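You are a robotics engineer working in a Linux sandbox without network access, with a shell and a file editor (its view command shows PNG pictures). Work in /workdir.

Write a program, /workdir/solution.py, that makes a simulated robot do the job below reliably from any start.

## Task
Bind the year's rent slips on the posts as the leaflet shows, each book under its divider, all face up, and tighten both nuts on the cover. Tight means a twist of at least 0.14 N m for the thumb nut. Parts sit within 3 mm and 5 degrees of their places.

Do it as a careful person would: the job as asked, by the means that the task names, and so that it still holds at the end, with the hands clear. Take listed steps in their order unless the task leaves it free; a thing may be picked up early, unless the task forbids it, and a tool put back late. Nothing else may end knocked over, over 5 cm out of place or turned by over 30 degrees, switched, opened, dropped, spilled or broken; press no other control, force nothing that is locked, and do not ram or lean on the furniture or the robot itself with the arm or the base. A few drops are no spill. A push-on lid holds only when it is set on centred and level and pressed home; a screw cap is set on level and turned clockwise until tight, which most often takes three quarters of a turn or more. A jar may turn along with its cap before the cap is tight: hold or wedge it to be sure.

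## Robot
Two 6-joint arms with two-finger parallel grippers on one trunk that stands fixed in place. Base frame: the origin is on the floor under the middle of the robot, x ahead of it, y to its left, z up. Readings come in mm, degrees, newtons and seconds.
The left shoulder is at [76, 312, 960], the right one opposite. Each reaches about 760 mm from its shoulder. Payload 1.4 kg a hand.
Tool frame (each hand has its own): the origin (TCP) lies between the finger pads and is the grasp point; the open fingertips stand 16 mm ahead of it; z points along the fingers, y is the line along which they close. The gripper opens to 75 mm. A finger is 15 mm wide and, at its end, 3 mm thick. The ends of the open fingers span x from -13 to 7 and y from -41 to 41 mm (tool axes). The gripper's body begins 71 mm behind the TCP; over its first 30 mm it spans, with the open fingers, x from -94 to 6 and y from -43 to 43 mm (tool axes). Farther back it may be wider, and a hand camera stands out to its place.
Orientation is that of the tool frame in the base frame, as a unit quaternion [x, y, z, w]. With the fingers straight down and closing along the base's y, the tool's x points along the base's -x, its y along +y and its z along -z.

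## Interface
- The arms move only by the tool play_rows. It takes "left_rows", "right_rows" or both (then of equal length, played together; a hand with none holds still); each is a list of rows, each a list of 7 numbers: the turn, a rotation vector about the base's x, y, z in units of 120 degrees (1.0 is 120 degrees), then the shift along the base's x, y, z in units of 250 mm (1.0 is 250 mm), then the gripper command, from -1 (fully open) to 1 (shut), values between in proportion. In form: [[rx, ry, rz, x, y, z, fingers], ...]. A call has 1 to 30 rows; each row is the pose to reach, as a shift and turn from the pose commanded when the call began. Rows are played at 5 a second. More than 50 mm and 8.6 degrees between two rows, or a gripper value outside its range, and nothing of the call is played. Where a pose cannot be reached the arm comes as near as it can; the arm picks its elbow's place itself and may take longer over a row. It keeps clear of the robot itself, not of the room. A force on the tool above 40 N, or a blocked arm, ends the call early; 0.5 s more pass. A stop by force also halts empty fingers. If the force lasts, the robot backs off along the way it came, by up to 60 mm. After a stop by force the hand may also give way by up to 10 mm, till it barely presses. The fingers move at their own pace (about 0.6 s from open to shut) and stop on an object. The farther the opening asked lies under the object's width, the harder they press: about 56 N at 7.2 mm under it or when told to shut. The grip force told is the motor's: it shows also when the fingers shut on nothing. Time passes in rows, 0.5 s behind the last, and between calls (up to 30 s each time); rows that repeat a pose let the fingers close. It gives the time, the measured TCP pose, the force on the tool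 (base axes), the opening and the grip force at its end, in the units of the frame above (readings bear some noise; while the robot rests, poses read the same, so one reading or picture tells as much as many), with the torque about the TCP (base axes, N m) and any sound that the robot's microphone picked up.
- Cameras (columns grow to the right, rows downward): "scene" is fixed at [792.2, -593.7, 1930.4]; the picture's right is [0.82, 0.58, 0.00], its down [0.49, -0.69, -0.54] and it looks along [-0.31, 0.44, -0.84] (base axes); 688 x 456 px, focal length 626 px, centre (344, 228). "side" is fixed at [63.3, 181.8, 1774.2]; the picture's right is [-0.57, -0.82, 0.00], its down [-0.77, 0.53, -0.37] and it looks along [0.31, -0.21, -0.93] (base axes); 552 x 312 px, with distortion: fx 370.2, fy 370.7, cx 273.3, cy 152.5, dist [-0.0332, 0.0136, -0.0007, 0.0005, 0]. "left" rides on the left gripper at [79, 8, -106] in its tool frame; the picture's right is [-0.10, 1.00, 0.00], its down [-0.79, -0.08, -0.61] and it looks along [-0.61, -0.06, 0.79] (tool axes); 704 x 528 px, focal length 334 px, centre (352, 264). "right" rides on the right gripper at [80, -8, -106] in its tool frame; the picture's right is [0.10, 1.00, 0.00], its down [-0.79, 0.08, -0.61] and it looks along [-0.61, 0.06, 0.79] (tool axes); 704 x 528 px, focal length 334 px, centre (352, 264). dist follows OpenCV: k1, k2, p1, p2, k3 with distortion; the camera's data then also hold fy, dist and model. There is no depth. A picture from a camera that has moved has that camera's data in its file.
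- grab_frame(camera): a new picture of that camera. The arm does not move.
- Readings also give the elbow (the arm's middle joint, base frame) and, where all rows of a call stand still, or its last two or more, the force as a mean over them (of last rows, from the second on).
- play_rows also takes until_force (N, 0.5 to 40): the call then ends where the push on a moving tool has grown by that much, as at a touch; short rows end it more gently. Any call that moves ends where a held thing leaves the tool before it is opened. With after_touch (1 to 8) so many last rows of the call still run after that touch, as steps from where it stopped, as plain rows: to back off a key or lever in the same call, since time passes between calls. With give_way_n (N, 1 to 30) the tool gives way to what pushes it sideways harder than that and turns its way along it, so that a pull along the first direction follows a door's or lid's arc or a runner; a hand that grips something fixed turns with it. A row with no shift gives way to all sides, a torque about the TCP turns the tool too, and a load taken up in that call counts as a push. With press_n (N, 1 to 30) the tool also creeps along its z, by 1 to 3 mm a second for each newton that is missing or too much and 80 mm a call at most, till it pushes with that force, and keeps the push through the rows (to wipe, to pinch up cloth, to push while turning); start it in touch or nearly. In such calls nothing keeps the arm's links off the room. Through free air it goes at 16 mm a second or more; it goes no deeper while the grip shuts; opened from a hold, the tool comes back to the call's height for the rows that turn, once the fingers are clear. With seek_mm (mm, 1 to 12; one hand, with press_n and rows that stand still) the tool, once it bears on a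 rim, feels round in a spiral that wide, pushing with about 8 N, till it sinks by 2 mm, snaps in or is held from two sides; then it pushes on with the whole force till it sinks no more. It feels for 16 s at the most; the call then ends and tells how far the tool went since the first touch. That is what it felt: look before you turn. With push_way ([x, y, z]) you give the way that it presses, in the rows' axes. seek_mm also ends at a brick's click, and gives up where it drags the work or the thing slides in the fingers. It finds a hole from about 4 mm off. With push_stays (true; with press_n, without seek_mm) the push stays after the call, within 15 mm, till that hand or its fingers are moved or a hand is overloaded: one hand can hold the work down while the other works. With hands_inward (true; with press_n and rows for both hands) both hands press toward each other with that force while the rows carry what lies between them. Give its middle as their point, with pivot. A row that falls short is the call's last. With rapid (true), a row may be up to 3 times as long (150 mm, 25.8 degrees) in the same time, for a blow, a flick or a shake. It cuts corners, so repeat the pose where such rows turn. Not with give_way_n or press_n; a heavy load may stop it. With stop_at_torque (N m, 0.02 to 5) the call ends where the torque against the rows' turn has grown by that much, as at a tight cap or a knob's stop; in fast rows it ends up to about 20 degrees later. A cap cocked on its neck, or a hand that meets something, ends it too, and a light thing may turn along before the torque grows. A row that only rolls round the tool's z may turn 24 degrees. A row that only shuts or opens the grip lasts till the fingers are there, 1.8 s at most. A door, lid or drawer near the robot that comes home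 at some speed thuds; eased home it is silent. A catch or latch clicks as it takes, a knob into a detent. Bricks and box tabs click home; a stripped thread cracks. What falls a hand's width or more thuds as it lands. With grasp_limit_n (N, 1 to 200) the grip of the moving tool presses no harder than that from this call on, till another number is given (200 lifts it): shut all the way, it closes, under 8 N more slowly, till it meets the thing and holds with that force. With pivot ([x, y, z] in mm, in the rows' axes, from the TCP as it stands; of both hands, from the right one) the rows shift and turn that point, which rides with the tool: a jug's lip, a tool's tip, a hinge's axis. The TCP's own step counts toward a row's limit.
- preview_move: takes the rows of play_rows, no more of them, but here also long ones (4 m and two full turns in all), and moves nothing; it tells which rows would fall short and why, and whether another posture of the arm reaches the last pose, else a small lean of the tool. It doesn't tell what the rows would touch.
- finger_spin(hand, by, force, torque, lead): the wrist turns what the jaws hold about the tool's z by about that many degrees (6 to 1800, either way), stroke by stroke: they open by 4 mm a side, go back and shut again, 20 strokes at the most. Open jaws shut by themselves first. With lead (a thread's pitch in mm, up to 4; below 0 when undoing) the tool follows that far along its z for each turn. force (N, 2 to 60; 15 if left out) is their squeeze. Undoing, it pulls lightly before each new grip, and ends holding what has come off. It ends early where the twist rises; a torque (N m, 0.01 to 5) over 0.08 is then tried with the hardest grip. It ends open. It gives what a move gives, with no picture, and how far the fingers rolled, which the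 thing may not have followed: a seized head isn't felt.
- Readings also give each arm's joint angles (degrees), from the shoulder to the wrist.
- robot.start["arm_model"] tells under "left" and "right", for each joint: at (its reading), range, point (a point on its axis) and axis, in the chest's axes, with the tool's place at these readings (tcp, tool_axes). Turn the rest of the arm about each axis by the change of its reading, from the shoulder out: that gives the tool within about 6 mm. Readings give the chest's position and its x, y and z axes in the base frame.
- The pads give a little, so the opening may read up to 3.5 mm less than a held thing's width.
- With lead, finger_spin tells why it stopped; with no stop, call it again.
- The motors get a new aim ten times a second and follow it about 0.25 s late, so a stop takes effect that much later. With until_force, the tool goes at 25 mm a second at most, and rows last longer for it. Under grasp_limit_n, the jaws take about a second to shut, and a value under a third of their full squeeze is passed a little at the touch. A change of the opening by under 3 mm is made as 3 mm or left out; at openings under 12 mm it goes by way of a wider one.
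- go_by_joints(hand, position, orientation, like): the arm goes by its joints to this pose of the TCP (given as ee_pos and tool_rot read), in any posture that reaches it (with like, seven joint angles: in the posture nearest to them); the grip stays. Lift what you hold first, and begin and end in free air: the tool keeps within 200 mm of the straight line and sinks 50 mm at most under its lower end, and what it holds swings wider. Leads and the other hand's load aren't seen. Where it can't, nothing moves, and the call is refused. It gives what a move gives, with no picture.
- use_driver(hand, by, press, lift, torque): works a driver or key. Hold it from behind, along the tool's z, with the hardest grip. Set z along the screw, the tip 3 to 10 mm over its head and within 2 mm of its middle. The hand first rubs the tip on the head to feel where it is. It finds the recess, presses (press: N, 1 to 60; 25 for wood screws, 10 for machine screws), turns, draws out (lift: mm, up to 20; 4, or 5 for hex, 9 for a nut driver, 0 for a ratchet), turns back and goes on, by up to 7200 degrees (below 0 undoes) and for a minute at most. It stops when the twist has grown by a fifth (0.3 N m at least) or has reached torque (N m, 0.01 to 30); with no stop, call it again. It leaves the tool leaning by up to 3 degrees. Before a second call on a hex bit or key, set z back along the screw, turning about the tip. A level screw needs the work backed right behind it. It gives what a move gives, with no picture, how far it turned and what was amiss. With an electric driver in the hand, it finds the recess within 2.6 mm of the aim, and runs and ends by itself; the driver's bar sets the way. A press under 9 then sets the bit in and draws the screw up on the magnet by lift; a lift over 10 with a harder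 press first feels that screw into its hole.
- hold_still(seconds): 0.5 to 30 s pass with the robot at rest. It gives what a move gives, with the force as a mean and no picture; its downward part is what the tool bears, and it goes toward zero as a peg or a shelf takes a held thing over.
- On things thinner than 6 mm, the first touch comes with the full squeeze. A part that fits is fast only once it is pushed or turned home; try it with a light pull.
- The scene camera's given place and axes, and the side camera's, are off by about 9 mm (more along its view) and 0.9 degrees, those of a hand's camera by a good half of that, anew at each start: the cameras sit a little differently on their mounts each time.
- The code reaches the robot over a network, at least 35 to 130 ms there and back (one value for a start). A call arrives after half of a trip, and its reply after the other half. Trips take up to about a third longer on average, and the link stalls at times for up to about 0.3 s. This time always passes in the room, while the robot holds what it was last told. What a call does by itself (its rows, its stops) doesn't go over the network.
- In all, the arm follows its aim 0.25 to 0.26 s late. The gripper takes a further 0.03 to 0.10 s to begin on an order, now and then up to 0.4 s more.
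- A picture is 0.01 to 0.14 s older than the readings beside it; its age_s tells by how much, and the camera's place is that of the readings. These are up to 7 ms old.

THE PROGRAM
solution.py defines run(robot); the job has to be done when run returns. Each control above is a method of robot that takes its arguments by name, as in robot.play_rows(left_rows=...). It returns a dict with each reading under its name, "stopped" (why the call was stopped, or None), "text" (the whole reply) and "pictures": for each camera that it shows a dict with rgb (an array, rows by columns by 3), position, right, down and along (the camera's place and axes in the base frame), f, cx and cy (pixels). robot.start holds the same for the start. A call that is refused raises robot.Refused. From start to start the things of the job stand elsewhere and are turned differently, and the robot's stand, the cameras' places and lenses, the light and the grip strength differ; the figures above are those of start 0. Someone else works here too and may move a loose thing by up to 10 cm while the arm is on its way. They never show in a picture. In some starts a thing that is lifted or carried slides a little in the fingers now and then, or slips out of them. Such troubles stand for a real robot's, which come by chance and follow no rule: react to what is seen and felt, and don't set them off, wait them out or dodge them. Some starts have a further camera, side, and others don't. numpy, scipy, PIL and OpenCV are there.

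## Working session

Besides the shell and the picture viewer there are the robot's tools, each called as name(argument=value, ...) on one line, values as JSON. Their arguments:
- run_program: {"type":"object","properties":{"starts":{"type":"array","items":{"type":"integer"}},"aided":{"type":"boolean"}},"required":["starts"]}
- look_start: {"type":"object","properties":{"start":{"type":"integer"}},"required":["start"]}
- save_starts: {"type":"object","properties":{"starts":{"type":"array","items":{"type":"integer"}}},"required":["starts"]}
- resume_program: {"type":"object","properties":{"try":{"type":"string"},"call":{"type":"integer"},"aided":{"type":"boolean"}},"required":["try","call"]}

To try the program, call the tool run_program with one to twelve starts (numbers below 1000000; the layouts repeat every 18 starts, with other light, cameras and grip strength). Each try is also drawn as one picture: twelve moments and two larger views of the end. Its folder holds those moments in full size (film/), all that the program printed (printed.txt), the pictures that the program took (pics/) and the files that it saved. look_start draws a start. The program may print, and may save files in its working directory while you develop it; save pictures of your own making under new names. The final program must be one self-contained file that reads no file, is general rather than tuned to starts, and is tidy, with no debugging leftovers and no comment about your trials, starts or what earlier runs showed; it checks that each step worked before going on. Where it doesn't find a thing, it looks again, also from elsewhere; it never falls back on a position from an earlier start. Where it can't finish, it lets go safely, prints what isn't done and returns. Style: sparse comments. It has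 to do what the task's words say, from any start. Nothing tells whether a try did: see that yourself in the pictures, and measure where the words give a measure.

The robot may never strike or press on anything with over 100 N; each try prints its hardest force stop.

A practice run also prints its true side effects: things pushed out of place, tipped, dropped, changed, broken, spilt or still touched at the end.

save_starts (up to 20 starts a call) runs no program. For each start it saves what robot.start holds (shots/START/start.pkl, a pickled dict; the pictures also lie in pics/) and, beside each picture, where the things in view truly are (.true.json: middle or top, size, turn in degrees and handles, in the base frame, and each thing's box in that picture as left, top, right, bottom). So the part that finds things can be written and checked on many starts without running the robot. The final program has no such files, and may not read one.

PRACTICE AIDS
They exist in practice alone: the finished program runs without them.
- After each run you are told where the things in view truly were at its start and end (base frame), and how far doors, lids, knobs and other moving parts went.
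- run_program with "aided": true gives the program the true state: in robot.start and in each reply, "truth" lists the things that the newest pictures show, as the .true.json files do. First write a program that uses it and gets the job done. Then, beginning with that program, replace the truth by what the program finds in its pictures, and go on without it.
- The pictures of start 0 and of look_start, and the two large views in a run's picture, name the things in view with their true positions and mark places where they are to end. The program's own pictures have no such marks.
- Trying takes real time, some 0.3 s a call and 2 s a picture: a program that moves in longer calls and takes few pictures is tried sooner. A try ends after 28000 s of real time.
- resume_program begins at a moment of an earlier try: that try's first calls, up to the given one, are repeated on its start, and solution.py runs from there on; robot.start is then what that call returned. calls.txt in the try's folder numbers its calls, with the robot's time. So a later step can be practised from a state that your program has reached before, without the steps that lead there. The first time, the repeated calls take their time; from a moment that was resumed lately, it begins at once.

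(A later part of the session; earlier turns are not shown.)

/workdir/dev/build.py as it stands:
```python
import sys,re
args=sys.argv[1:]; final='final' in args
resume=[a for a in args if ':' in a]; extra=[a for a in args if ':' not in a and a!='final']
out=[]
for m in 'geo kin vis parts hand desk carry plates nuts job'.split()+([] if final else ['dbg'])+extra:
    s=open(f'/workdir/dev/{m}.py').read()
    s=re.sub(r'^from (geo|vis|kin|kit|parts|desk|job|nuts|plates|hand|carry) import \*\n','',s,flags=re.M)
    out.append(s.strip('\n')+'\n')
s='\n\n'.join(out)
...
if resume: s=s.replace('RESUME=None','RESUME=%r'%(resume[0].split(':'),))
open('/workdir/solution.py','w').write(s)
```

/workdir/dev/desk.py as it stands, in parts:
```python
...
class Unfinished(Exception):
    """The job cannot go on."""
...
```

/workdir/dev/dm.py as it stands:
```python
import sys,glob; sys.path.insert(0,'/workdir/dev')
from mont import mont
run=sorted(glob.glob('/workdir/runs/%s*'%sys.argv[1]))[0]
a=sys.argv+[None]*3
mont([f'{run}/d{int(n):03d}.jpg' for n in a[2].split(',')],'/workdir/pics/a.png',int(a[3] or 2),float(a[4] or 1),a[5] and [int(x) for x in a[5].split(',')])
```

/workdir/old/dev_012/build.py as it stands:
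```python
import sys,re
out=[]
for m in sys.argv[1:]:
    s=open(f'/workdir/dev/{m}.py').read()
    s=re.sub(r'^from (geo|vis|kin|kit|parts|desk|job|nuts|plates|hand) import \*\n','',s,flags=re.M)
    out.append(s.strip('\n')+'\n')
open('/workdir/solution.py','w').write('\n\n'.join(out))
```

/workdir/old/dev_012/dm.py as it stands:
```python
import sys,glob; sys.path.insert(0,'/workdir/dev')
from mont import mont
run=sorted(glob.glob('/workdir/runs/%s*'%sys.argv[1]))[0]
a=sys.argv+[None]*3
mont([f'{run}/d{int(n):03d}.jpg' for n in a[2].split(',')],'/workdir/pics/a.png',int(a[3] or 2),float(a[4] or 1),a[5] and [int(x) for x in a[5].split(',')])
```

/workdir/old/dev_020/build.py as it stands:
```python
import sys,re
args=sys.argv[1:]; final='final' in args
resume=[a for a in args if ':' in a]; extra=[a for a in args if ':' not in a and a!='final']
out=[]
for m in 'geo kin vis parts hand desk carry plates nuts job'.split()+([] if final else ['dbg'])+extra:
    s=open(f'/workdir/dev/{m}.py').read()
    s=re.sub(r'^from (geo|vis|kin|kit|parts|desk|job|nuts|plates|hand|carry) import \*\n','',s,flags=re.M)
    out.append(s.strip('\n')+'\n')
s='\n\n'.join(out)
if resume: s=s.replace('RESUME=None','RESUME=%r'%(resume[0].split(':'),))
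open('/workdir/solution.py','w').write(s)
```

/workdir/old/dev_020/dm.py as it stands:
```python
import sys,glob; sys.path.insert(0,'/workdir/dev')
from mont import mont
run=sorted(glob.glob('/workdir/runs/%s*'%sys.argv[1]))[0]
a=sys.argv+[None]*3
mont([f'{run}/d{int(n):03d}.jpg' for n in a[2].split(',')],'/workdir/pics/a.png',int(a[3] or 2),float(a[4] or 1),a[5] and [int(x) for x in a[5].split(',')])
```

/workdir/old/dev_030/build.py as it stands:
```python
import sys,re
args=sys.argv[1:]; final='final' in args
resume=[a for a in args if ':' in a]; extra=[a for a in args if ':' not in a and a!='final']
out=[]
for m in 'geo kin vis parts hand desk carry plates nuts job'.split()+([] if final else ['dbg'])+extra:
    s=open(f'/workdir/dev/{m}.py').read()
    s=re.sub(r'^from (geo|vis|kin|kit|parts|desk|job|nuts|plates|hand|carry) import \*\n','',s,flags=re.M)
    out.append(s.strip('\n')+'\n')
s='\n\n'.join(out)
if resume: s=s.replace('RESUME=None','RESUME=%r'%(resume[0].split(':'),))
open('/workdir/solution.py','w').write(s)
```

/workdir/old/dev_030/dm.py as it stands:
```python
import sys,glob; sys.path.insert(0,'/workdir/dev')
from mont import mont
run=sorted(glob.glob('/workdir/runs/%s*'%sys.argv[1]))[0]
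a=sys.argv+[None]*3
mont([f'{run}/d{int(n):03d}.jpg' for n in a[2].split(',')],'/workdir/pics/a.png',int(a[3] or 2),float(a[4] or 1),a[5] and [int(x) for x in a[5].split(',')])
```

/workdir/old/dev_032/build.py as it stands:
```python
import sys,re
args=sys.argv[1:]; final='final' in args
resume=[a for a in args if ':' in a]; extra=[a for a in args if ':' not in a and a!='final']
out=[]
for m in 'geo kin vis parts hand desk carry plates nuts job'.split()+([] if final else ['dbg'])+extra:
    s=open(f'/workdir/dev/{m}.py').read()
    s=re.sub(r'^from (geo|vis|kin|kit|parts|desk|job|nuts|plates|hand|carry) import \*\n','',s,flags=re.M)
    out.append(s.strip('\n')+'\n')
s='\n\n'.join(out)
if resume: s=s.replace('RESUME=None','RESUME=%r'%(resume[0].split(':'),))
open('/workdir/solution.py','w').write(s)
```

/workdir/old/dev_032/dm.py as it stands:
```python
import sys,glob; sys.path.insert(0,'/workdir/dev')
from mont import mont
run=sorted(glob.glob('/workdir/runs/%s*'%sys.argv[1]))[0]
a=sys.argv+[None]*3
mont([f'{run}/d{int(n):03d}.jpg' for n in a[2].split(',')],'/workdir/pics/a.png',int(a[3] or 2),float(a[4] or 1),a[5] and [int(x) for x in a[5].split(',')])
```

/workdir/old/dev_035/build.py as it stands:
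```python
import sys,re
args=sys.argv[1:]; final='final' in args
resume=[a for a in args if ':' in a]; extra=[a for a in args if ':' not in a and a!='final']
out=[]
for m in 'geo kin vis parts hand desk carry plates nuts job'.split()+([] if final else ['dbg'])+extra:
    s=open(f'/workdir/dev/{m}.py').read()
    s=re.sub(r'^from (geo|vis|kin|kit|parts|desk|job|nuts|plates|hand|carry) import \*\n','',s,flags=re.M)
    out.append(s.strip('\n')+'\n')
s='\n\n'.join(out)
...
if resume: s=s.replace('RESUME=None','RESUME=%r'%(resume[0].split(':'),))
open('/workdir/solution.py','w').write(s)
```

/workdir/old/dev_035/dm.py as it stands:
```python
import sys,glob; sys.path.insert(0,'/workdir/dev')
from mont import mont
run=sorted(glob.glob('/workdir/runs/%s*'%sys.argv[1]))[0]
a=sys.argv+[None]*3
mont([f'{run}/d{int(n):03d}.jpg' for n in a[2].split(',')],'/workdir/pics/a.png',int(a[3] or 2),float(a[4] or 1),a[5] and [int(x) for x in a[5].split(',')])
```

resume_program(try="035_start14", call=252)

```text
start 14: the program ran to its end; ended at 424 s after 32 calls; force stops 0; side effects: none; picture: runs/036_start14/film.png
truly, at the start (base frame, mm): yellow slip book middle [587.0, 275.0, 757.0], turned -88.0 degrees; yellow divider middle [371.0, -200.0, 754.0], turned -91.0 degrees; green slip book middle [371.0, 119.0, 757.0], turned -92.0 degrees; green divider middle [587.0, -200.0, 754.0], turned -88.0 degrees; blue slip book middle [371.0, -39.0, 757.0], turned -89.0 degrees; blue divider middle [479.0, 270.0, 754.0], turned -92.0 degrees; red slip book middle [479.0, -195.0, 757.0], turned -91.0 degrees; red divider middle [371.0, 270.0, 754.0], turned -89.0 degrees; binder cover middle [591.0, 110.0, 755.0], turned -90.0 degrees; thumb nut middle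 [628.0, 8.0, 751.0], turned -46.0 degrees; thumb nut middle [547.0, -63.0, 751.0], turned -107.0 degrees; post binder middle [487.0, 40.0, 777.0], turned -90.0 degrees; binder work board middle [479.0, 40.0, 741.0], turned -90.0 degrees
truly, at the end (base frame, mm): yellow slip book middle [487.0, 40.0, 755.0], turned -90.0 degrees; yellow divider middle [487.0, 35.0, 760.0], turned -90.0 degrees; green slip book middle [488.0, 39.0, 766.0], turned -90.0 degrees; green divider middle [487.0, 35.0, 771.0], turned -90.0 degrees; blue slip book middle [487.0, 40.0, 776.0], turned -90.0 degrees; blue divider middle [488.0, 35.0, 782.0], turned -90.0 degrees; red slip book middle [487.0, 40.0, 787.0], turned -90.0 degrees; red divider middle [488.0, 34.0, 793.0], turned -90.0 degrees; binder cover middle [488.0, 40.0, 797.0], turned -90.0 degrees; thumb nut middle [628.0, 8.0, 751.0], turned -46.0 degrees; thumb nut middle [547.0, -63.0, 751.0], turned -107.0 degrees
Stopped: enough. Not done: tightening the right nut, tightening the left nut.
```

```bash
cd /workdir && cut -c1-170 runs/036_start14/log.txt | head -70
```

```text
253   see n=415 sh=0.69 err=[ 0.   0.1  1.2 -0.2 -0.6  0.2] 
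253 locate red divider 1.14 [ 489.   34.  795.]
255   see n=543 sh=0.76 err=[-4.2 -2.5 -0.5 -0.3 -0.3 -0.1] 
255 inspect red divider 108.16 [-0.8  0.1 50.2][-5.9 -1.7 -0.8] 6.13
255 press 9.29 left [ 503.8   33.   817.9][ 128.3 -126.3    0. ]
257   see n=549 sh=0.91 err=[ 1.   0.8  2.3 -0.2 -0.6  0.2] 
259 rub [ 4.9 -0.8  0.4] [-3.2, 0.4, 0.2]
261   see n=500 sh=0.90 err=[-0.6 -1.8  1.2 -0.2 -0.6 -0. ] 
261 placed red divider (119 1.00) [ 0.4 -0.7 -0.2][ 0.4 -0.4 -0. ] [-0.3  0.2]
261 SAVED t=394
261 cover 30.76 left [ 0.   5.2  5.9][ 116.4 -116.4   20.5] None
263   see n=491 sh=0.93 err=[-5.5 -2.4 -2.  -0.5  0.4  0. ] 
263 over cover (180 1.00) [-0.3 -0.4  0. ]
265   see n=266 sh=0.88 err=[-6.  -3.4 -4.5 -0.   0.7 -0.1] 
265 over cover (170 0.94) [ 1.5 -0.4  0. ]
267   see n=231 sh=0.81 err=[-5.6 -5.4 -3.  -0.3  0.5 -0.3] 
267 pick cover [ 1.2  1.8] -1.13 False (156 0.87)
270   see n=107 sh=0.79 err=[-4.7 -5.8 -4.3  0.1  0.9 -0.3] held 0.88 [ 2.  -0.1  5.7][-115.7  115.9  -21.7]
272   see n=299 sh=0.93 err=[ 1.   1.6  2.  -0.1 -0.6  0.1] held 0.93 [ 2.  -0.1  5.8][-115.8  115.9  -21.7]
274   see n=299 sh=0.93 err=[ 1.4  1.8  3.4 -0.2 -0.7  0.2] held 0.90 [ 2.  -0.1  5.7][-115.8  115.9  -21.7]
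274 z 5 [-1.4  0.6  4.4 -1.2  0.6  4.6] [ 0.1  0.5 -0.2]
276   see n=299 sh=0.93 err=[ 1.4  1.7  3.4 -0.2 -0.8  0.2] held 0.94 [ 2.  -0.1  5.8][-115.7  115.9  -21.7]
276 z 5 [-0.3  0.8  4.4 -0.2  0.8  4.3] [-0.1 -0.2 -0. ]
278   see n=306 sh=0.94 err=[ 1.8  1.8  3.2 -0.2 -0.7  0.2] held 0.88 [ 2.  -0.1  5.8][-115.8  115.9  -21.8]
278 z -6 [ 0.6  0.2 -6.8  0.7  0.2 -7. ] [-0.1 -0.2 -0.1]
279   see n=307 sh=0.94 err=[ 1.8  1.7  3.2 -0.2 -0.7  0.2] held 0.87 [ 2.  -0.1  5.8][-115.7  115.9  -21.8]
279 z -6 [ 0.6  0.2 -6.8  0.7  0.2 -7. ] [-0.1 -0.2 -0.1]
282   see n=510 sh=0.94 err=[ 0.5  0.7  1.6 -0.2 -0.5  0.2] 
282 placed cover (180 1.00) [ 0.6 -0.1 -0.2][-0.  -0.2 -0. ] [-0.1 -0.1]
282 SAVED t=418
```

```bash
cd /workdir && cat > dev/e16.py <<'E'
def fasten(*a): raise Unfinished('enough')
E
python3 dev/build.py 035_start11:at159 e16
```

```text
(no output)
```

resume_program(try="035_start11", call=159)

```text
start 11: the program ran to its end; ended at 330 s after 79 calls; force stops 0; side effects: none; picture: runs/037_start11/film.png
truly, at the start (base frame, mm): yellow slip book middle [537.0, 125.0, 757.0], turned -88.0 degrees; yellow divider middle [321.0, -350.0, 754.0], turned -91.0 degrees; green slip book middle [321.0, -31.0, 757.0], turned -92.0 degrees; green divider middle [537.0, -350.0, 754.0], turned -88.0 degrees; blue slip book middle [321.0, -189.0, 757.0], turned -89.0 degrees; blue divider middle [429.0, 120.0, 754.0], turned -92.0 degrees; red slip book middle [429.0, -345.0, 757.0], turned -91.0 degrees; red divider middle [321.0, 120.0, 754.0], turned -89.0 degrees; binder cover middle [541.0, -40.0, 755.0], turned -90.0 degrees; thumb nut middle [552.0, -211.0, 751.0], turned 161.0 degrees; thumb nut middle [458.0, -227.0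, 751.0], turned 135.0 degrees; post binder middle [437.0, -110.0, 777.0], turned -90.0 degrees; binder work board middle [429.0, -110.0, 741.0], turned -90.0 degrees
truly, at the end (base frame, mm): yellow slip book middle [436.0, -110.0, 755.0], turned -90.0 degrees; yellow divider middle [436.0, -116.0, 760.0], turned -90.0 degrees; green slip book middle [437.0, -110.0, 766.0], turned -90.0 degrees; green divider middle [436.0, -115.0, 771.0], turned -90.0 degrees; blue slip book middle [436.0, -110.0, 776.0], turned -90.0 degrees; blue divider middle [437.0, -115.0, 782.0], turned -90.0 degrees; red slip book middle [436.0, -110.0, 787.0], turned -90.0 degrees; red divider middle [436.0, -116.0, 793.0], turned -90.0 degrees; binder cover middle [436.0, -111.0, 797.0], turned -90.0 degrees; thumb nut middle [552.0, -211.0, 751.0], turned 161.0 degrees; thumb nut middle [458.0, -227.0, 751.0], turned 135.0 degrees; post binder middle [437.0, -110.0, 777.0], turned -90.0 degrees; binder work board middle [429.0, -110.0, 741.0], turned -90.0 degrees
Stopped: enough. Not done: tightening the right nut, tightening the left nut.
```

```bash
cd /workdir && cut -c1-170 runs/037_start11/log.txt | grep -v '  see\|over' | head -70; python3 dev/build.py 035_start10:at221 e16
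```

```text
159 red book 7.11 right [-0.   1.6  3.8][124.7 124.7  -5.4] None
165 pick red book [-1.1 -2. ] -2.56 False (203 1.00)
172 z 5 [-1.8 -1.4  2.9 -1.6 -1.4  2.5] [-0.3  0.4 -0.1]
174 z 5 [-0.5  0.5  3.6 -1.1  0.5  3.3] [-0.2  0.2  0.4]
176 z 5 [-0.4  0.4  5.1 -0.5  0.4  5.2] [ 0.1 -0.   0.1]
178 z -7 [-0.7  0.4 -7.9 -0.8  0.4 -7.8] [ 0.1 -0.1  0. ]
180 z -16 [  0.    0.6 -16.8  -0.1   0.6 -16.7] [ 0.  -0.1  0.1]
183 placed red book (210 1.00) [-0.3  0.4  0.2][ 0.2 -0.1  0.1] [ 0.2  0.4]
183 SAVED t=253
183 red divider 12.35 right [-0.  -3.   7.8][-122.   122.    10.7] None
189 pick red divider [ 2.3  1.2] -0.54 False (119 1.00)
196 z 5 [ 0.3 -1.8  5.8  0.3 -1.8  5.8] [-0.  -0.1 -0. ]
198 z 5 [-0.6  0.1  4.7 -0.3  0.1  4.7] [-0.   0.4 -0.2]
200 z -7 [-0.7  0.1 -7.2 -0.5  0.1 -7. ] [ 0.1  0.5 -0.1]
202 z -8 [-0.7  0.  -9.5 -0.5  0.  -9.3] [ 0.1  0.5 -0.1]
205 placed red divider (115 1.00) [-0.5 -0.4 -0.3][-0.1 -0.2 -0.1] [-0.2 -0.2]
205 SAVED t=282
218 z 5 [ 0.6 -3.4  3.9  0.7 -3.4  3.4] [-0.3  0.3 -0.1]
220 z 5 [-1.3 -0.8  4.  -1.1 -0.8  4.1] [ 0.1  0.1 -0.1]
222 z 5 [-0.6  1.2  4.2 -0.4  1.2  3.9] [-0.2 -0.  -0.1]
224 z 5 [ 0.8 -0.8  4.5  0.6 -0.8  4.7] [ 0.1  0.   0.1]
226 z 5 [ 0.7  0.9  4.7  0.9  0.9  4.9] [ 0.1  0.1 -0.1]
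228 z 5 [-1.1 -0.6  5.3 -1.2 -0.6  5.1] [-0.1 -0.   0.1]
230 z 5 [-0.2 -0.8  5.  -0.1 -0.8  5.1] [ 0.1 -0.1 -0.1]
232 z -7 [ 0.1 -0.6 -7.3  0.2 -0.6 -7.1] [ 0.1 -0.1 -0.1]
233 z -7 [ 0.2 -0.2 -7.2  0.2 -0.2 -7.1] [ 0.1 -0.1 -0. ]
236 SAVED t=325
```

resume_program(try="035_start10", call=221)

```text
start 10: the program ran to its end; ended at 649 s after 219 calls; force stops 0; side effects: none; picture: runs/038_start10/film.png
truly, at the start (base frame, mm): yellow slip book middle [587.0, 225.0, 757.0], turned -88.0 degrees; yellow divider middle [371.0, -250.0, 754.0], turned -91.0 degrees; green slip book middle [371.0, 69.0, 757.0], turned -92.0 degrees; green divider middle [587.0, -250.0, 754.0], turned -88.0 degrees; blue slip book middle [371.0, -89.0, 757.0], turned -89.0 degrees; blue divider middle [479.0, 220.0, 754.0], turned -92.0 degrees; red slip book middle [479.0, -245.0, 757.0], turned -91.0 degrees; red divider middle [371.0, 220.0, 754.0], turned -89.0 degrees; binder cover middle [591.0, 60.0, 755.0], turned -90.0 degrees; thumb nut middle [496.0, -141.0, 751.0], turned -160.0 degrees; thumb nut middle [589.0, -100.0, 751.0], turned 28.0 degrees; post binder middle [487.0, -10.0, 777.0], turned -90.0 degrees; binder work board middle [479.0, -10.0, 741.0], turned -90.0 degrees
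truly, at the end (base frame, mm): yellow slip book middle [488.0, -9.0, 755.0], turned -90.0 degrees; yellow divider middle [487.0, -15.0, 760.0], turned -90.0 degrees; green slip book middle [487.0, -10.0, 766.0], turned -90.0 degrees; green divider middle [487.0, -15.0, 771.0], turned -90.0 degrees; blue slip book middle [487.0, -10.0, 776.0], turned -90.0 degrees; blue divider middle [487.0, -14.0, 782.0], turned -90.0 degrees; red slip book middle [487.0, -9.0, 787.0], turned -90.0 degrees; red divider middle [487.0, -14.0, 793.0], turned -90.0 degrees; binder cover middle [486.0, -10.0, 797.0], turned -90.0 degrees; thumb nut middle [496.0, -141.0, 751.0], turned -160.0 degrees; thumb nut middle [589.0, -100.0, 751.0], turned 28.0 degrees
Trying again: the cover did not go on.
Stopped: enough. Not done: tightening the right nut, tightening the left nut.
```

```bash
cd /workdir && cut -c1-170 runs/038_start10/log.txt | grep -v '  see\|over' | head -70
```

```text
252 z 5 [ 2.4 -0.7 -0.3  1.8 -0.7 -1.3] [-0.7  1.   0.4]
254 z 5 [-1.6 -0.6 -0.1 -1.3 -0.6 -0.5] [-0.3 -0.2 -0.2]
256 z 5 [-0.8  1.   0.3 -1.1  1.   0.2] [-0.1  0.2  0.2]
258 z 5 [ 0.6 -1.4  2.8  0.5 -1.4  2.7] [-0.  -0.2  0. ]
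260 z 5 [-1.2 -1.2  4.  -0.9 -1.2  3.7] [-0.3  0.1 -0.2]
262 z 5 [ 0.7  1.2  4.3  0.6  1.2  4.5] [ 0.1 -0.   0. ]
264 z 5 [-0.3  0.7  5.5 -0.5  0.7  5.9] [ 0.3 -0.3  0.1]
266 z -8 [ 1.2  1.3 -0.3  1.   1.3 -1.4] [-0.8 -0.7  0.1]
267 rub [ 1.9 -1.8  5.9] [8.0, 5.0, 1.6]
268 rub [ 2.2  0.7  4.8] [-0.6, -0.8, 0.8]
269 rub [ 1.9  1.7  5.2] [4.9, 2.2, 0.8]
270 rub [ 3.2 -1.4  4.5] [-2.2, -1.3, 0.8]
271 rub [ 2.3  2.1  4.8] [-3.0, -2.3, 1.4]
274 z 5 [ 0.5  0.3  6.2  0.4  0.3  4.5] [-1.2  0.1  0.1]
276 z -8 [ 1.9  0.9 -0.5  1.8  0.9 -1.6] [-0.8 -0.2  0.1]
277 rub [ 0.4 -0.2  5.3] [3.7, 2.0, 1.3]
278 rub [ 2.9 -2.2  4. ] [-6.2, -3.5, 1.4]
279 rub [ 1.6  1.   3.8] [-1.7, -2.9, 4.0]
280 rub [ 3.5 -1.5  4. ] [3.6, 2.8, 5.3]
281 rub [ 2.   1.1  4.9] [-5.8, -4.0, 1.7]
284 z 5 [-0.6 -0.7  4.8 -0.3 -0.7  4.7] [-0.1  0.  -0.2]
286 z -7 [ 1.5  0.1 -0.1  1.8  0.1 -1.2] [-0.8 -0.7 -0.2]
287 rub [ 0.8 -0.2  5.2] [5.0, 2.4, 2.2]
288 rub [ 2.9 -1.8  3.4] [-9.3, -5.5, 2.3]
289 rub [ 1.4  2.   3.6] [-5.0, -3.8, 3.4]
290 rub [ 2.7 -0.6  4.8] [4.1, 2.8, 1.7]
291 rub [ 2.9  2.9  3.6] [-5.3, -4.8, 1.3]
294 z 5 [ 0.2 -0.3  5.9  0.2 -0.3  4.1] [-1.3 -0.4  0. ]
296 z -8 [ 0.2 -0.4  0.2  0.1 -0.4 -1.4] [-1.1 -0.5  0.1]
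297 rub [ 0.5  0.6  3.7] [3.5, 0.6, 5.2]
298 rub [ 1.8 -2.   4.5] [3.0, 1.6, 4.0]
299 rub [ 2.5  1.1  4. ] [-9.6, -6.5, 1.6]
300 rub [ 3.2  2.2  4.9] [6.2, 2.9, 1.8]
301 rub [ 4.2 -0.7  4.1] [-5.9, -3.0, 1.6]
304 z 5 [ 1.1 -0.6  6.1  1.1 -0.6  5.3] [-0.6 -0.4  0. ]
306 z -8 [ 2.6  0.3 -0.4  2.6  0.3 -1.4] [-0.7 -0.6  0. ]
307 rub [ 1.1  0.3  5.4] [4.8, 2.5, 1.9]
308 rub [ 3.5 -1.8  4.2] [-5.3, -1.3, 1.6]
309 rub [ 2.4  1.5  4.5] [-1.3, -1.9, 2.0]
310 rub [ 4.  -1.3  5. ] [4.7, 3.1, 1.6]
311 rub [ 3.3  2.1  4.1] [-6.2, -5.1, 2.1]
314 z 5 [-0.6  0.8  6.4 -0.7  0.8  5.3] [-0.8 -0.1  0.1]
316 z -8 [ 0.6  1.4 -0.4  0.5  1.4 -1.5] [-0.8 -0.5  0.1]
317 rub [ 1.6 -2.5  4.9] [3.6, 2.5, 2.0]
318 rub [ 1.6  1.7  4.2] [-3.7, -2.1, 0.8]
319 rub [ 1.7  1.5  4.7] [4.9, 2.2, 0.2]
320 rub [ 3.9 -1.   4.1] [-1.4, -0.4, 0.9]
321 rub [ 2.   2.1  4.1] [-2.1, -3.2, 1.8]
324 z 5 [-0.7 -0.1  5.5 -0.7 -0.1  4.7] [-0.6 -0.2  0. ]
326 z -7 [-0.6 -0.3 -0.5 -0.6 -0.3 -1.6] [-0.8 -0.2  0. ]
327 rub [ 3.1  0.8  4.6] [-5.3, -3.1, 2.6]
328 rub [ 2.8  1.6  5.4] [5.2, 2.6, 1.9]
329 rub [ 4.2 -1.6  4.3] [-7.8, -3.5, 0.0]
330 rub [ 2.8  2.4  4.7] [-2.0, -2.0, 1.4]
331 rub [ 4.2 -0.7  5.2] [2.8, 2.7, 2.6]
334 z 5 [-1.1  0.6  4.4 -1.   0.6  2.9] [-1.1  0.  -0.1]
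336 z 5 [ 1.4  0.7  6.5  1.7  0.7  6.6] [ 0.1  0.1 -0.2]
338 z -9 [ 2.6  1.3 -0.6  2.8  1.3 -0.8] [-0.1  0.  -0.1]
339 rub [ 1.1  0.3  5.4] [5.6, 2.8, 1.3]
340 rub [ 2.9 -1.8  4.2] [-4.7, -2.7, 1.4]
341 rub [ 1.7  1.7  3.7] [4.1, 0.6, 5.8]
342 rub [ 3.6 -1.5  3.6] [4.2, 2.5, 4.3]
343 rub [ 2.   1.5  4.5] [-5.2, -2.9, 0.7]
346 z 5 [ 0.4 -0.5  5.5  0.1 -0.5  3.8] [-1.2 -0.   0.2]
348 z -8 [ 1.5  0.2 -0.6  1.2  0.1 -1.7] [-0.8 -0.2  0.2]
349 rub [ 0.  -0.1  5. ] [5.1, 1.9, 2.0]
350 rub [ 2.6 -2.   4.2] [-4.2, -1.6, 0.9]
351 rub [ 2.3  1.8  4.2] [2.8, 0.1, 4.6]
352 rub [ 4.3 -1.3  5.1] [5.4, 2.7, 0.5]
353 rub [ 3.1  1.7  4.5] [-4.8, -2.9, 1.7]
```

```bash
cd /workdir; cut -c1-170 runs/038_start10/log.txt | grep -v '  see\|over\|rub' | tail -32; grep "cover" runs/038_start10/log.txt | cut -c1-150; awk '$1>=248 && $1<=268' runs/038_start10/log.txt | grep see; ls runs/038_start10/d*.jpg | tail -8; python3 dev/dm.py 038_start10 264,296 1 1.6 0,0,704,400
```

```text
274 z 5 [ 0.5  0.3  6.2  0.4  0.3  4.5] [-1.2  0.1  0.1]
276 z -8 [ 1.9  0.9 -0.5  1.8  0.9 -1.6] [-0.8 -0.2  0.1]
284 z 5 [-0.6 -0.7  4.8 -0.3 -0.7  4.7] [-0.1  0.  -0.2]
286 z -7 [ 1.5  0.1 -0.1  1.8  0.1 -1.2] [-0.8 -0.7 -0.2]
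294 z 5 [ 0.2 -0.3  5.9  0.2 -0.3  4.1] [-1.3 -0.4  0. ]
296 z -8 [ 0.2 -0.4  0.2  0.1 -0.4 -1.4] [-1.1 -0.5  0.1]
304 z 5 [ 1.1 -0.6  6.1  1.1 -0.6  5.3] [-0.6 -0.4  0. ]
306 z -8 [ 2.6  0.3 -0.4  2.6  0.3 -1.4] [-0.7 -0.6  0. ]
314 z 5 [-0.6  0.8  6.4 -0.7  0.8  5.3] [-0.8 -0.1  0.1]
316 z -8 [ 0.6  1.4 -0.4  0.5  1.4 -1.5] [-0.8 -0.5  0.1]
324 z 5 [-0.7 -0.1  5.5 -0.7 -0.1  4.7] [-0.6 -0.2  0. ]
326 z -7 [-0.6 -0.3 -0.5 -0.6 -0.3 -1.6] [-0.8 -0.2  0. ]
334 z 5 [-1.1  0.6  4.4 -1.   0.6  2.9] [-1.1  0.  -0.1]
336 z 5 [ 1.4  0.7  6.5  1.7  0.7  6.6] [ 0.1  0.1 -0.2]
338 z -9 [ 2.6  1.3 -0.6  2.8  1.3 -0.8] [-0.1  0.  -0.1]
346 z 5 [ 0.4 -0.5  5.5  0.1 -0.5  3.8] [-1.2 -0.   0.2]
348 z -8 [ 1.5  0.2 -0.6  1.2  0.1 -1.7] [-0.8 -0.2  0.2]
356 z 5 [ 0.6  1.3  5.4  0.8  1.3  4.8] [-0.4 -0.1 -0.1]
358 z -7 [ 1.5  1.8 -0.5  1.7  1.8 -1.3] [-0.6 -0.2 -0.2]
366 z 5 [-1.6 -0.4  4.2 -1.8 -0.4  3. ] [-0.9  0.1  0.2]
368 z -6 [ 0.2  0.3 -0.2  0.1  0.3 -1.3] [-0.8 -0.4  0.1]
376 z 5 [-0.2 -1.2  5.  -0.1 -1.2  4.2] [-0.6 -0.2 -0.1]
378 z -7 [ 0.6 -0.8 -0.4  0.6 -0.8 -1.5] [-0.8 -0.3  0. ]
386 z 5 [-0.5  1.1  5.7 -0.3  1.1  5.3] [-0.3 -0.1 -0.1]
388 z -8 [ 0.4  2.2 -0.3  0.5  2.2 -0.8] [-0.4 -0.3 -0. ]
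414 z 5 [-2.3 -1.8  1.9 -2.5 -1.8  1.3] [-0.4  0.6  0.1]
416 z 5 [ 0.7  0.6  3.6  0.8  0.6  3.8] [ 0.1 -0.2 -0.1]
418 z -6 [ 1.3  0.9 -1.1  1.5  0.9 -0.9] [ 0.1 -0.2 -0.1]
421 z -12 [-0.5 -0.3 -9.6 -0.4 -0.3 -9.4] [ 0.1 -0.6 -0.1]
422 z -12 [-0.4 -0.2 -9.6 -0.4 -0.2 -9.4] [ 0.1 -0.5 -0.1]
425 press 12.61 right [513.8  -3.1 818.4][-122.4 -121.7  -10.7]
438 SAVED t=643
221 cover 84.77 left [-1.2 19.1  5.9][ 122.4 -113.2   24.9] [ 380.7   79.2  758. ]
224 over cover (180 1.00) [-0.4  0.   0. ]
226 over cover (180 1.00) [-0.3  0.8  0. ]
228 pick cover [-2.   1.7] 0.25 True (161 0.98)
238 cover 30.79 right [-0.  -5.6  6.7][-116.4  116.4   20.5] None
241 over cover (180 1.00) [ 0.5  0.8 -0.3]
243 over cover (180 1.00) [ 0.2  0.5 -0.1]
245 pick cover [ 1.2  1. ] -1.27 False (173 0.98)
394 MISHAP the cover did not go on
401 cover 18.98 right [ 0.  -2.5  5.4][-122.  -122.   -10.7] None
403 over cover (180 1.00) [ 0.4  0.1 -0.3]
405 over cover (179 0.99) [ 0.3  0.2  0.1]
407 pick cover [-1.1 -2.1] -0.06 False (162 0.93)
425 placed cover (167 0.93) [ 1.  -0.4  2.3][ 2.6  0.8  0.2] [ 0.2  3.9]
438 placed cover (145 0.95) [-0.5  0.3 -0.8][-0.1  0.8 -0.2] [-0.9 -1. ]
248   see n=248 sh=0.89 err=[-1.9 -2.  -3.3 -0.6 -0.1  0.4] held 0.96 [-3.9 -0.   7.1][ 116.5 -116.4  -20.7]
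250   see n=369 sh=0.98 err=[-1.6  1.2  0.  -0.3 -0.1  0.2] held 1.00 [-4.1 -0.   7.2][ 116.6 -116.5  -20.7]
252   see n=360 sh=0.91 err=[ 0.  -1.5  0.1 -0.2 -0.1 -0.1] held 0.94 [-4.9  0.2 13.5][ 115.5 -116.5  -20.6]
254   see n=369 sh=0.92 err=[ 0.2 -1.8  0.2 -0.3 -0.1 -0.1] held 0.95 [-4.9  0.2 13.5][ 115.4 -116.4  -20.7]
256   see n=372 sh=0.92 err=[ 0.3 -1.5  0.1 -0.3 -0.1 -0.1] held 0.95 [-4.9  0.2 13.5][ 115.4 -116.4  -20.7]
258   see n=373 sh=0.93 err=[ 0.2 -1.8 -0.1 -0.3 -0.1 -0.1] held 0.95 [-4.9  0.2 13.5][ 115.4 -116.4  -20.7]
260   see n=371 sh=0.92 err=[ 0.1 -1.7 -0.  -0.3 -0.1 -0.1] held 0.95 [-4.9  0.2 13.5][ 115.4 -116.4  -20.7]
262   see n=378 sh=0.93 err=[ 0.2 -1.6  0.  -0.2 -0.1 -0.1] held 0.95 [-4.9  0.2 13.5][ 115.4 -116.4  -20.7]
264   see n=376 sh=0.92 err=[ 0.  -1.8 -0.  -0.3 -0.1 -0.1] held 0.93 [-4.9  0.2 13.5][ 115.4 -116.4  -20.7]
266   see n=363 sh=0.91 err=[ 0.2 -1.7  0.7 -0.3 -0.1 -0.1] held 0.95 [-5.1  0.2 13.7][ 114.7 -115.8  -21.8]
runs/038_start10/d414.jpg
runs/038_start10/d416.jpg
runs/038_start10/d418.jpg
runs/038_start10/d421.jpg
runs/038_start10/d422.jpg
runs/038_start10/d425.jpg
runs/038_start10/d427.jpg
runs/038_start10/d438.jpg
```

View /workdir/pics/a.png

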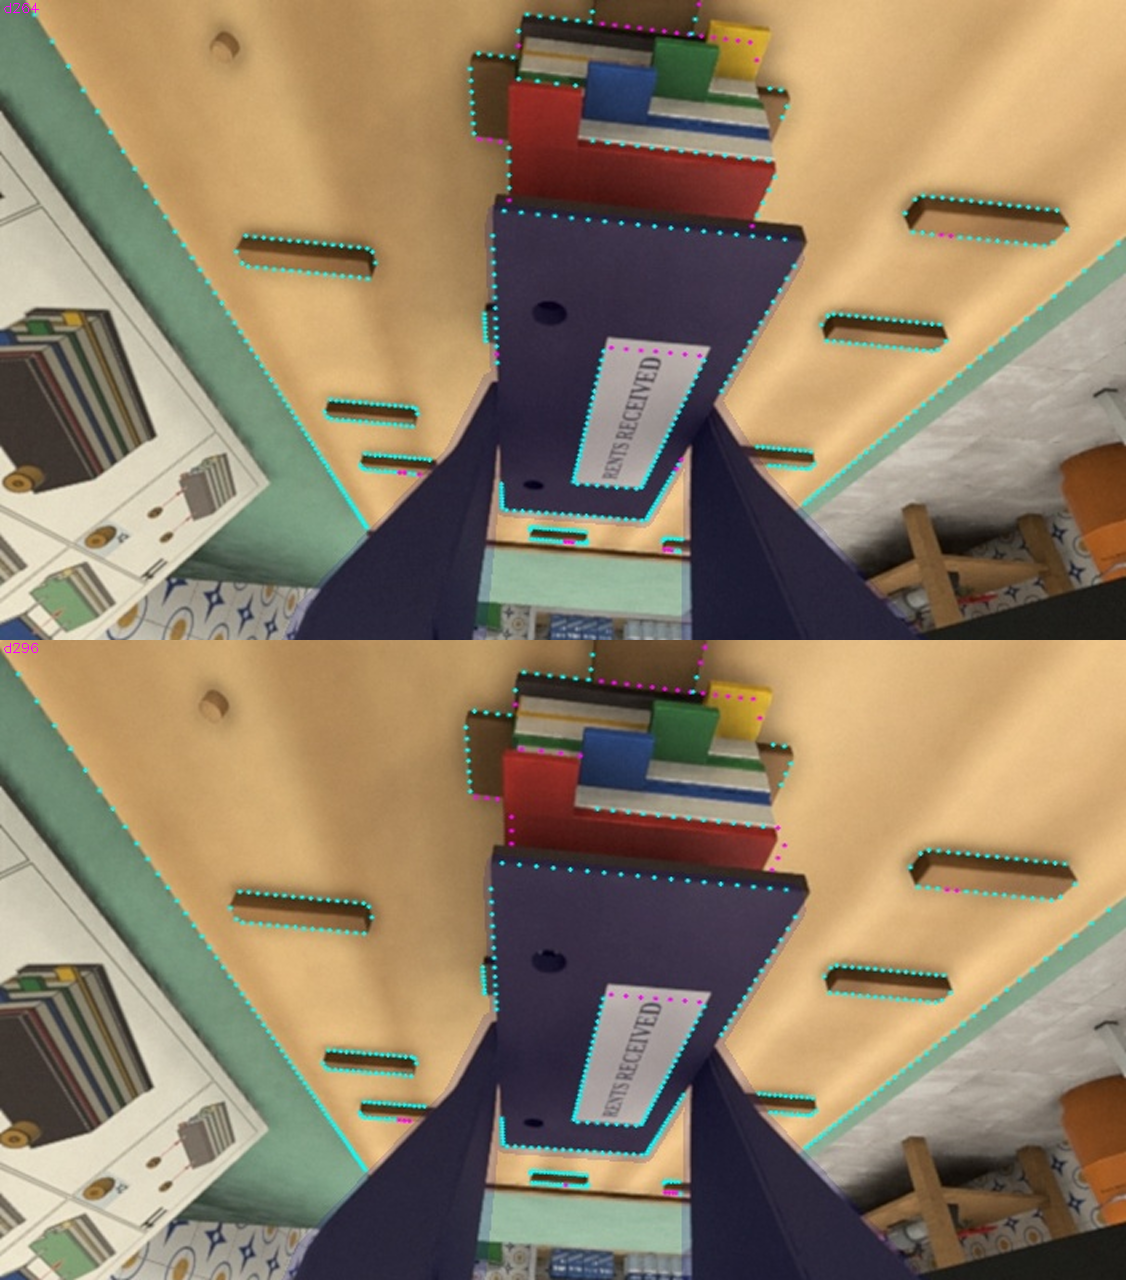

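```bash
cd /workdir && wc -l dev/*.py && cat dev/build.py && cat dev/carry.py
```

```text
    12 dev/build.py
   189 dev/carry.py
    24 dev/cls0.py
    67 dev/dbg.py
   279 dev/desk.py
     5 dev/dm.py
    30 dev/e1.py
    17 dev/e10.py
    21 dev/e11.py
    14 dev/e12.py
    22 dev/e13.py
     2 dev/e14.py
     4 dev/e15.py
     1 dev/e16.py
    38 dev/e2.py
    47 dev/e3.py
    43 dev/e4.py
    14 dev/e5.py
    11 dev/e6.py
    34 dev/e7.py
    46 dev/e8.py
    17 dev/e9.py
     4 dev/ed.py
    86 dev/geo.py
   214 dev/hand.py
    69 dev/job.py
    94 dev/kin.py
    21 dev/kit.py
    26 dev/ld.py
    21 dev/mont.py
   242 dev/nuts.py
   171 dev/parts.py
   155 dev/plates.py
    28 dev/sum.py
    23 dev/t1.py
    28 dev/t10.py
     8 dev/t11.py
    28 dev/t12.py
    23 dev/t13.py
    15 dev/t14.py
    19 dev/t15.py
     9 dev/t16.py
     8 dev/t17.py
    22 dev/t18.py
    16 dev/t19.py
    19 dev/t2.py
    30 dev/t20.py
    11 dev/t21.py
    13 dev/t22.py
    17 dev/t23.py
    17 dev/t24.py
    21 dev/t25.py
    30 dev/t26.py
    29 dev/t27.py
    13 dev/t28.py
    14 dev/t29.py
    37 dev/t3.py
    31 dev/t30.py
    16 dev/t31.py
    15 dev/t32.py
    22 dev/t33.py
    22 dev/t34.py
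    37 dev/t35.py
    15 dev/t36.py
    14 dev/t4.py
    12 dev/t5.py
    16 dev/t6.py
    81 dev/t7.py
    20 dev/t8.py
    59 dev/t9.py
   269 dev/vis.py
   231 dev/vis_old.py
    16 dev/x.py
  3394 total
import sys,re
args=sys.argv[1:]; final='final' in args
resume=[a for a in args if ':' in a]; extra=[a for a in args if ':' not in a and a!='final']
out=[]
for m in 'geo kin vis parts hand desk carry plates nuts job'.split()+([] if final else ['dbg'])+extra:
    s=open(f'/workdir/dev/{m}.py').read()
    s=re.sub(r'^from (geo|vis|kin|kit|parts|desk|job|nuts|plates|hand|carry) import \*\n','',s,flags=re.M)
    out.append(s.strip('\n')+'\n')
s='\n\n'.join(out)
if final: s=re.sub(r'^ *(\w+ = )?(log|trace)\(.*\n','',s,flags=re.M)
if resume: s=s.replace('RESUME=None','RESUME=%r'%(resume[0].split(':'),))
open('/workdir/solution.py','w').write(s)
from desk import *


def tips_at(point, R):
    """The tool's pose that has the fingertips centred over a point and their lowest corner at its height."""
    tips = TIPS @ R.T
    return Pose(point - np.r_[tips[:, :2].mean(0), tips[:, 2].min()], R)


def opening_for(thing, grasp):
    """The fingers open wider where they close across a plate at a slant."""
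    return OPEN if isinstance(thing, Plate) and abs(grasp.R[1, 1]) > .1 else thing.opening


def squared(thing, grasp):
    """A grasp as it is once the fingers have turned the thing square to their pads."""
    across = grasp.R[:, 1]
    square = unit(across * ([1, 0, 0] if isinstance(thing, Plate) else [1, 1, 0]))
    axis = np.cross(across, square)
    turned = grasp.turned(angle(across, square) * axis / max(norm(axis), 1e-9), grasp(TIPS.mean(0)))
    return turned.shifted(-square * (turned.p @ square))


def lift_to_clear(desk, thing, pose, most):
    """By how much a grasp must be raised for the fingers to stay off other things; None if by more than most."""
    P = pose(np.concatenate([gripper_points(gap) for gap in (thing.opening + 4, thing.width)]))
    return next((h for h in np.arange(0, most + .1, 1.5) if not desk.blocked(P + h * UP, thing)), None)


def strain(hand, *poses):
    """A cost that grows near the arm's full stretch, where it moves less exactly, and near grasps that failed."""
    if any(hand.slack(p) < 3 for p in poses):
        return np.inf
    cost = 100 / min(hand.arm.inverse(p)[1] for p in poses)
    for failed in hand.failed:
        far, turn = failed.gap(poses[0])
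        cost += (far < 35) * (12 * (turn < 18) + 8 * (angle(failed.R[2], poses[0].R[2]) < 6))
    return cost


def pick(desk, hand, thing, grasp):
    """Takes a thing with the tool at grasp in its frame; gives False if it lies otherwise than planned."""
    planned = thing.pose
    desk.use(hand)
    hand.opening = OPEN
    hand.travel(hand.within_reach((planned @ grasp).shifted(70 * UP)), CLEAR)
    for height in (22, 0):
        fit = desk.observe(hand, [thing])
        log('over', thing.name, fit and fit.support(thing), (planned.inv @ thing.pose).p)
        if height and (not fit or fit.support(thing)[1] < .55):
            hand.failed.append(planned @ grasp)
            thing.pose = None
            return False
        far, turn = planned.gap(thing.pose)
        if far > 14 or turn > 8 or hand.slack(thing.pose @ grasp) < 0:
            hand.rise(CLEAR)
            return False
        hand.opening = opening_for(thing, grasp)
        hand.glide(hand.within_reach((thing.pose @ grasp).shifted(height * UP), 1), step=12 if height else 5)
    near_floor = lift_to_clear(desk, thing, (thing.pose @ grasp).shifted(-1.5 * UP), 0) is None
    trim = -1.5 * near_floor * UP
    for attempt in range(5):
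        lag = hand.pose.p - (thing.pose @ grasp).p
        fit = desk.observe(hand, [thing])
        if fit and fit.support(thing)[1] < .45:
            thing.pose = None
            raise Mishap(f'the {thing.name} moved under the fingers')
        goal = thing.pose @ grasp
        off = hand.pose.p - goal.p
        across = (off * [1, 1, 0]) @ goal.R[:, :2]
        log('pick', thing.name, across, off[2], near_floor, fit and fit.support(thing))
        centred, blocked = (np.abs(across) < thing.leeway + .4 * attempt).all(), off[2] > 5
        if centred and -3.5 < off[2] < 2 - .5 * near_floor + min(attempt, 2):
            break
        if attempt == 4 or attempt and centred and blocked:
            hand.failed.append(goal)
            raise Mishap(f'the fingers did not get round the {thing.name}')
        trim = np.clip(trim - .7 * lag * [1, 1, not blocked], -6, 6)
        hand.glide(hand.pose.shifted(14 * UP), goal.shifted(trim + 12 * UP), goal.shifted(trim), step=5)
    if abs(hand.grip(0, grasp_limit_n=thing.squeeze) - thing.width) > .2 * thing.width:
        thing.pose = None
        hand.failed.append(goal)
        raise Mishap(f'the grip on the {thing.name} failed')
    for rest in desk.rests:
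        if thing in desk.plates and rest.give > 3 and norm(rest.pose.p[:2] - thing.pose.p[:2]) < 8:
            rest.pose.p[:2], rest.give = thing.pose.p[:2], 1.
    hand.load, hand.held = thing, squared(thing, thing.pose.inv @ hand.pose).inv
    lifted = hand.pose.shifted((25 + max(BOARD_Z - thing.pose(thing.corners)[:, 2].min(), 0)) * UP)
    over = desk.board.pose(np.clip(desk.board.pose.inv(thing.pose.p), [-125, -290, -99], [125, 290, 99]))
    hand.glide(hand.within_reach(lifted), hand.within_reach(lifted.shifted(over - thing.pose.p)), step=8)
    desk.observe(hand)
    return True


def put_down(desk, hand, spot):
    """Lays the load down at a pose."""
    thing = hand.load
    hand.travel(hand.within_reach((spot @ hand.held.inv).shifted(25 * UP)), CLEAR)
    desk.observe(hand)
    low = spot.shifted((lift_to_clear(desk, thing, spot @ hand.held.inv, 9) or 0) * UP)
    hand.glide(hand.within_reach(low @ hand.held.inv, 1), step=5)
    desk.observe(hand)
    hand.glide(hand.within_reach((low @ hand.held.inv).shifted(-UP), 1), step=3)
    thing.pose, thing.give, thing.ways = hand.pose @ hand.held, 6., thing.askew
    thing.pose.p[2] = spot.p[2]
    hand.release()
    hand.rise(CLEAR)


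class Descent:
    """Lowers a load along one line, always in the same way, so that what a look finds can be corrected.

    Heights are those of the load over the pose entry, at which its holes just meet the tips of the posts.
    """

    def __init__(self, desk, hand, entry, holes):
        self.desk, self.hand, self.entry, self.holes = desk, hand, entry, holes
        hand.travel(hand.within_reach(entry.shifted(28 * UP) @ hand.held.inv), CLEAR)
        desk.observe(hand)
        if hand.slack(entry @ hand.held.inv) < 0:
            raise Mishap(f'the {hand.load.name} sits badly in the hand')
        self.line = hand.chain.forward(hand.joints(entry @ hand.held.inv))
        self.lead = FRICTION * np.where(self.q(-5) > self.q(5) - .02, 1, -1)
        self.z = (entry.inv @ hand.pose @ hand.held).p[2]
        self.off, self.miss, self.seen = None, None, False

    def q(self, z):
        return self.hand.chain.inverse(self.line.shifted(z * UP))[0]

    def approach(self, z):
        back = self.q(20) - self.lead - .6 * np.sign(self.lead)
        way = [self.q(h) + self.lead for h in np.r_[19, np.linspace(15, z, 6)]]
        self.hand.run([self.q(max(self.z, 16)), back, back, self.q(21), *way])
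        self.z = z

    def to(self, z, step=2.):
        """Goes on to height z; tells how far the hand stays above its aim."""
        lead = self.lead if z < self.z else self.lead * [1, -1, -1, -1, 1, 1]
        self.hand.run([self.q(h) + lead for h in np.linspace(self.z, z, int(abs(z - self.z) / step) + 2)[1:]])
        self.z = z
        return self.hand.read.p[2] - self.line.p[2] - z

    def look(self):
        """How far the load's holes are from the entry."""
        self.seen = self.desk.observe(self.hand) is not None
        self.off = self.entry.inv @ self.hand.pose @ self.hand.held
        self.miss = self.off(self.holes) - self.holes
        log('z', round(self.z), self.miss.ravel(), rotvec(self.off.R))
        return self.miss

    def rub(self, strokes):
        """Feels for the holes while the load bears on the posts, and goes a little deeper once it sinks."""
        hand, miss = self.hand, self.entry.R @ self.miss.mean(0)
        sank = hand.rub(hand.pose.shifted(-miss / 2), bearing(-miss), strokes)
        off = hand.read.p - self.line.p
        self.z = off[2]
        if sank:
            self.line = self.line.shifted(off * [1, 1, 0])
            self.to(self.z - 3)
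            self.look()

    def enter(self, sink):
        """Gets the holes over the posts by sink millimetres; after a miss it tries the likeliest spot that is left."""
        spots = grid(-3.5, 3.5, -3.5, 3.5, .25)[:, :2]

        def near(point, spread):
            return np.exp(-((spots - point) ** 2).sum(1) / (2 * spread ** 2))

        belief, toward = near(0, .9) + .1 * near(0, 2.), np.zeros(2)
        for attempt in range(20):
            self.approach(5)
            miss = self.look()
            if not self.seen:
                continue
            turn = rotvec(self.off.R)
            centre = (self.hand.read @ self.hand.held)(self.holes.mean(0)) - self.z * UP
            if np.linalg.norm(miss[:, :2] - toward, axis=1).max() < 1. + .02 * attempt:
                self.to(self.z - miss[:, 2].max() - 7)
                if self.look()[:, 2].max() > -sink:
                    self.rub(5)
                if self.miss[:, 2].max() < -sink:
                    return
                belief *= 1 - .75 * near(miss[:, :2].mean(0), .8)
                toward = spots[belief.argmax()]
                self.to(10, 4)
            shift = (miss.mean(0) - [*toward, 5]) * [1, 1, .6]
            gain = .7 if attempt else 1.
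            self.line = self.line.turned(-gain * turn, centre).shifted(-gain * self.entry.R @ shift)
        raise Mishap(f'the {self.hand.load.name} did not go on')
```

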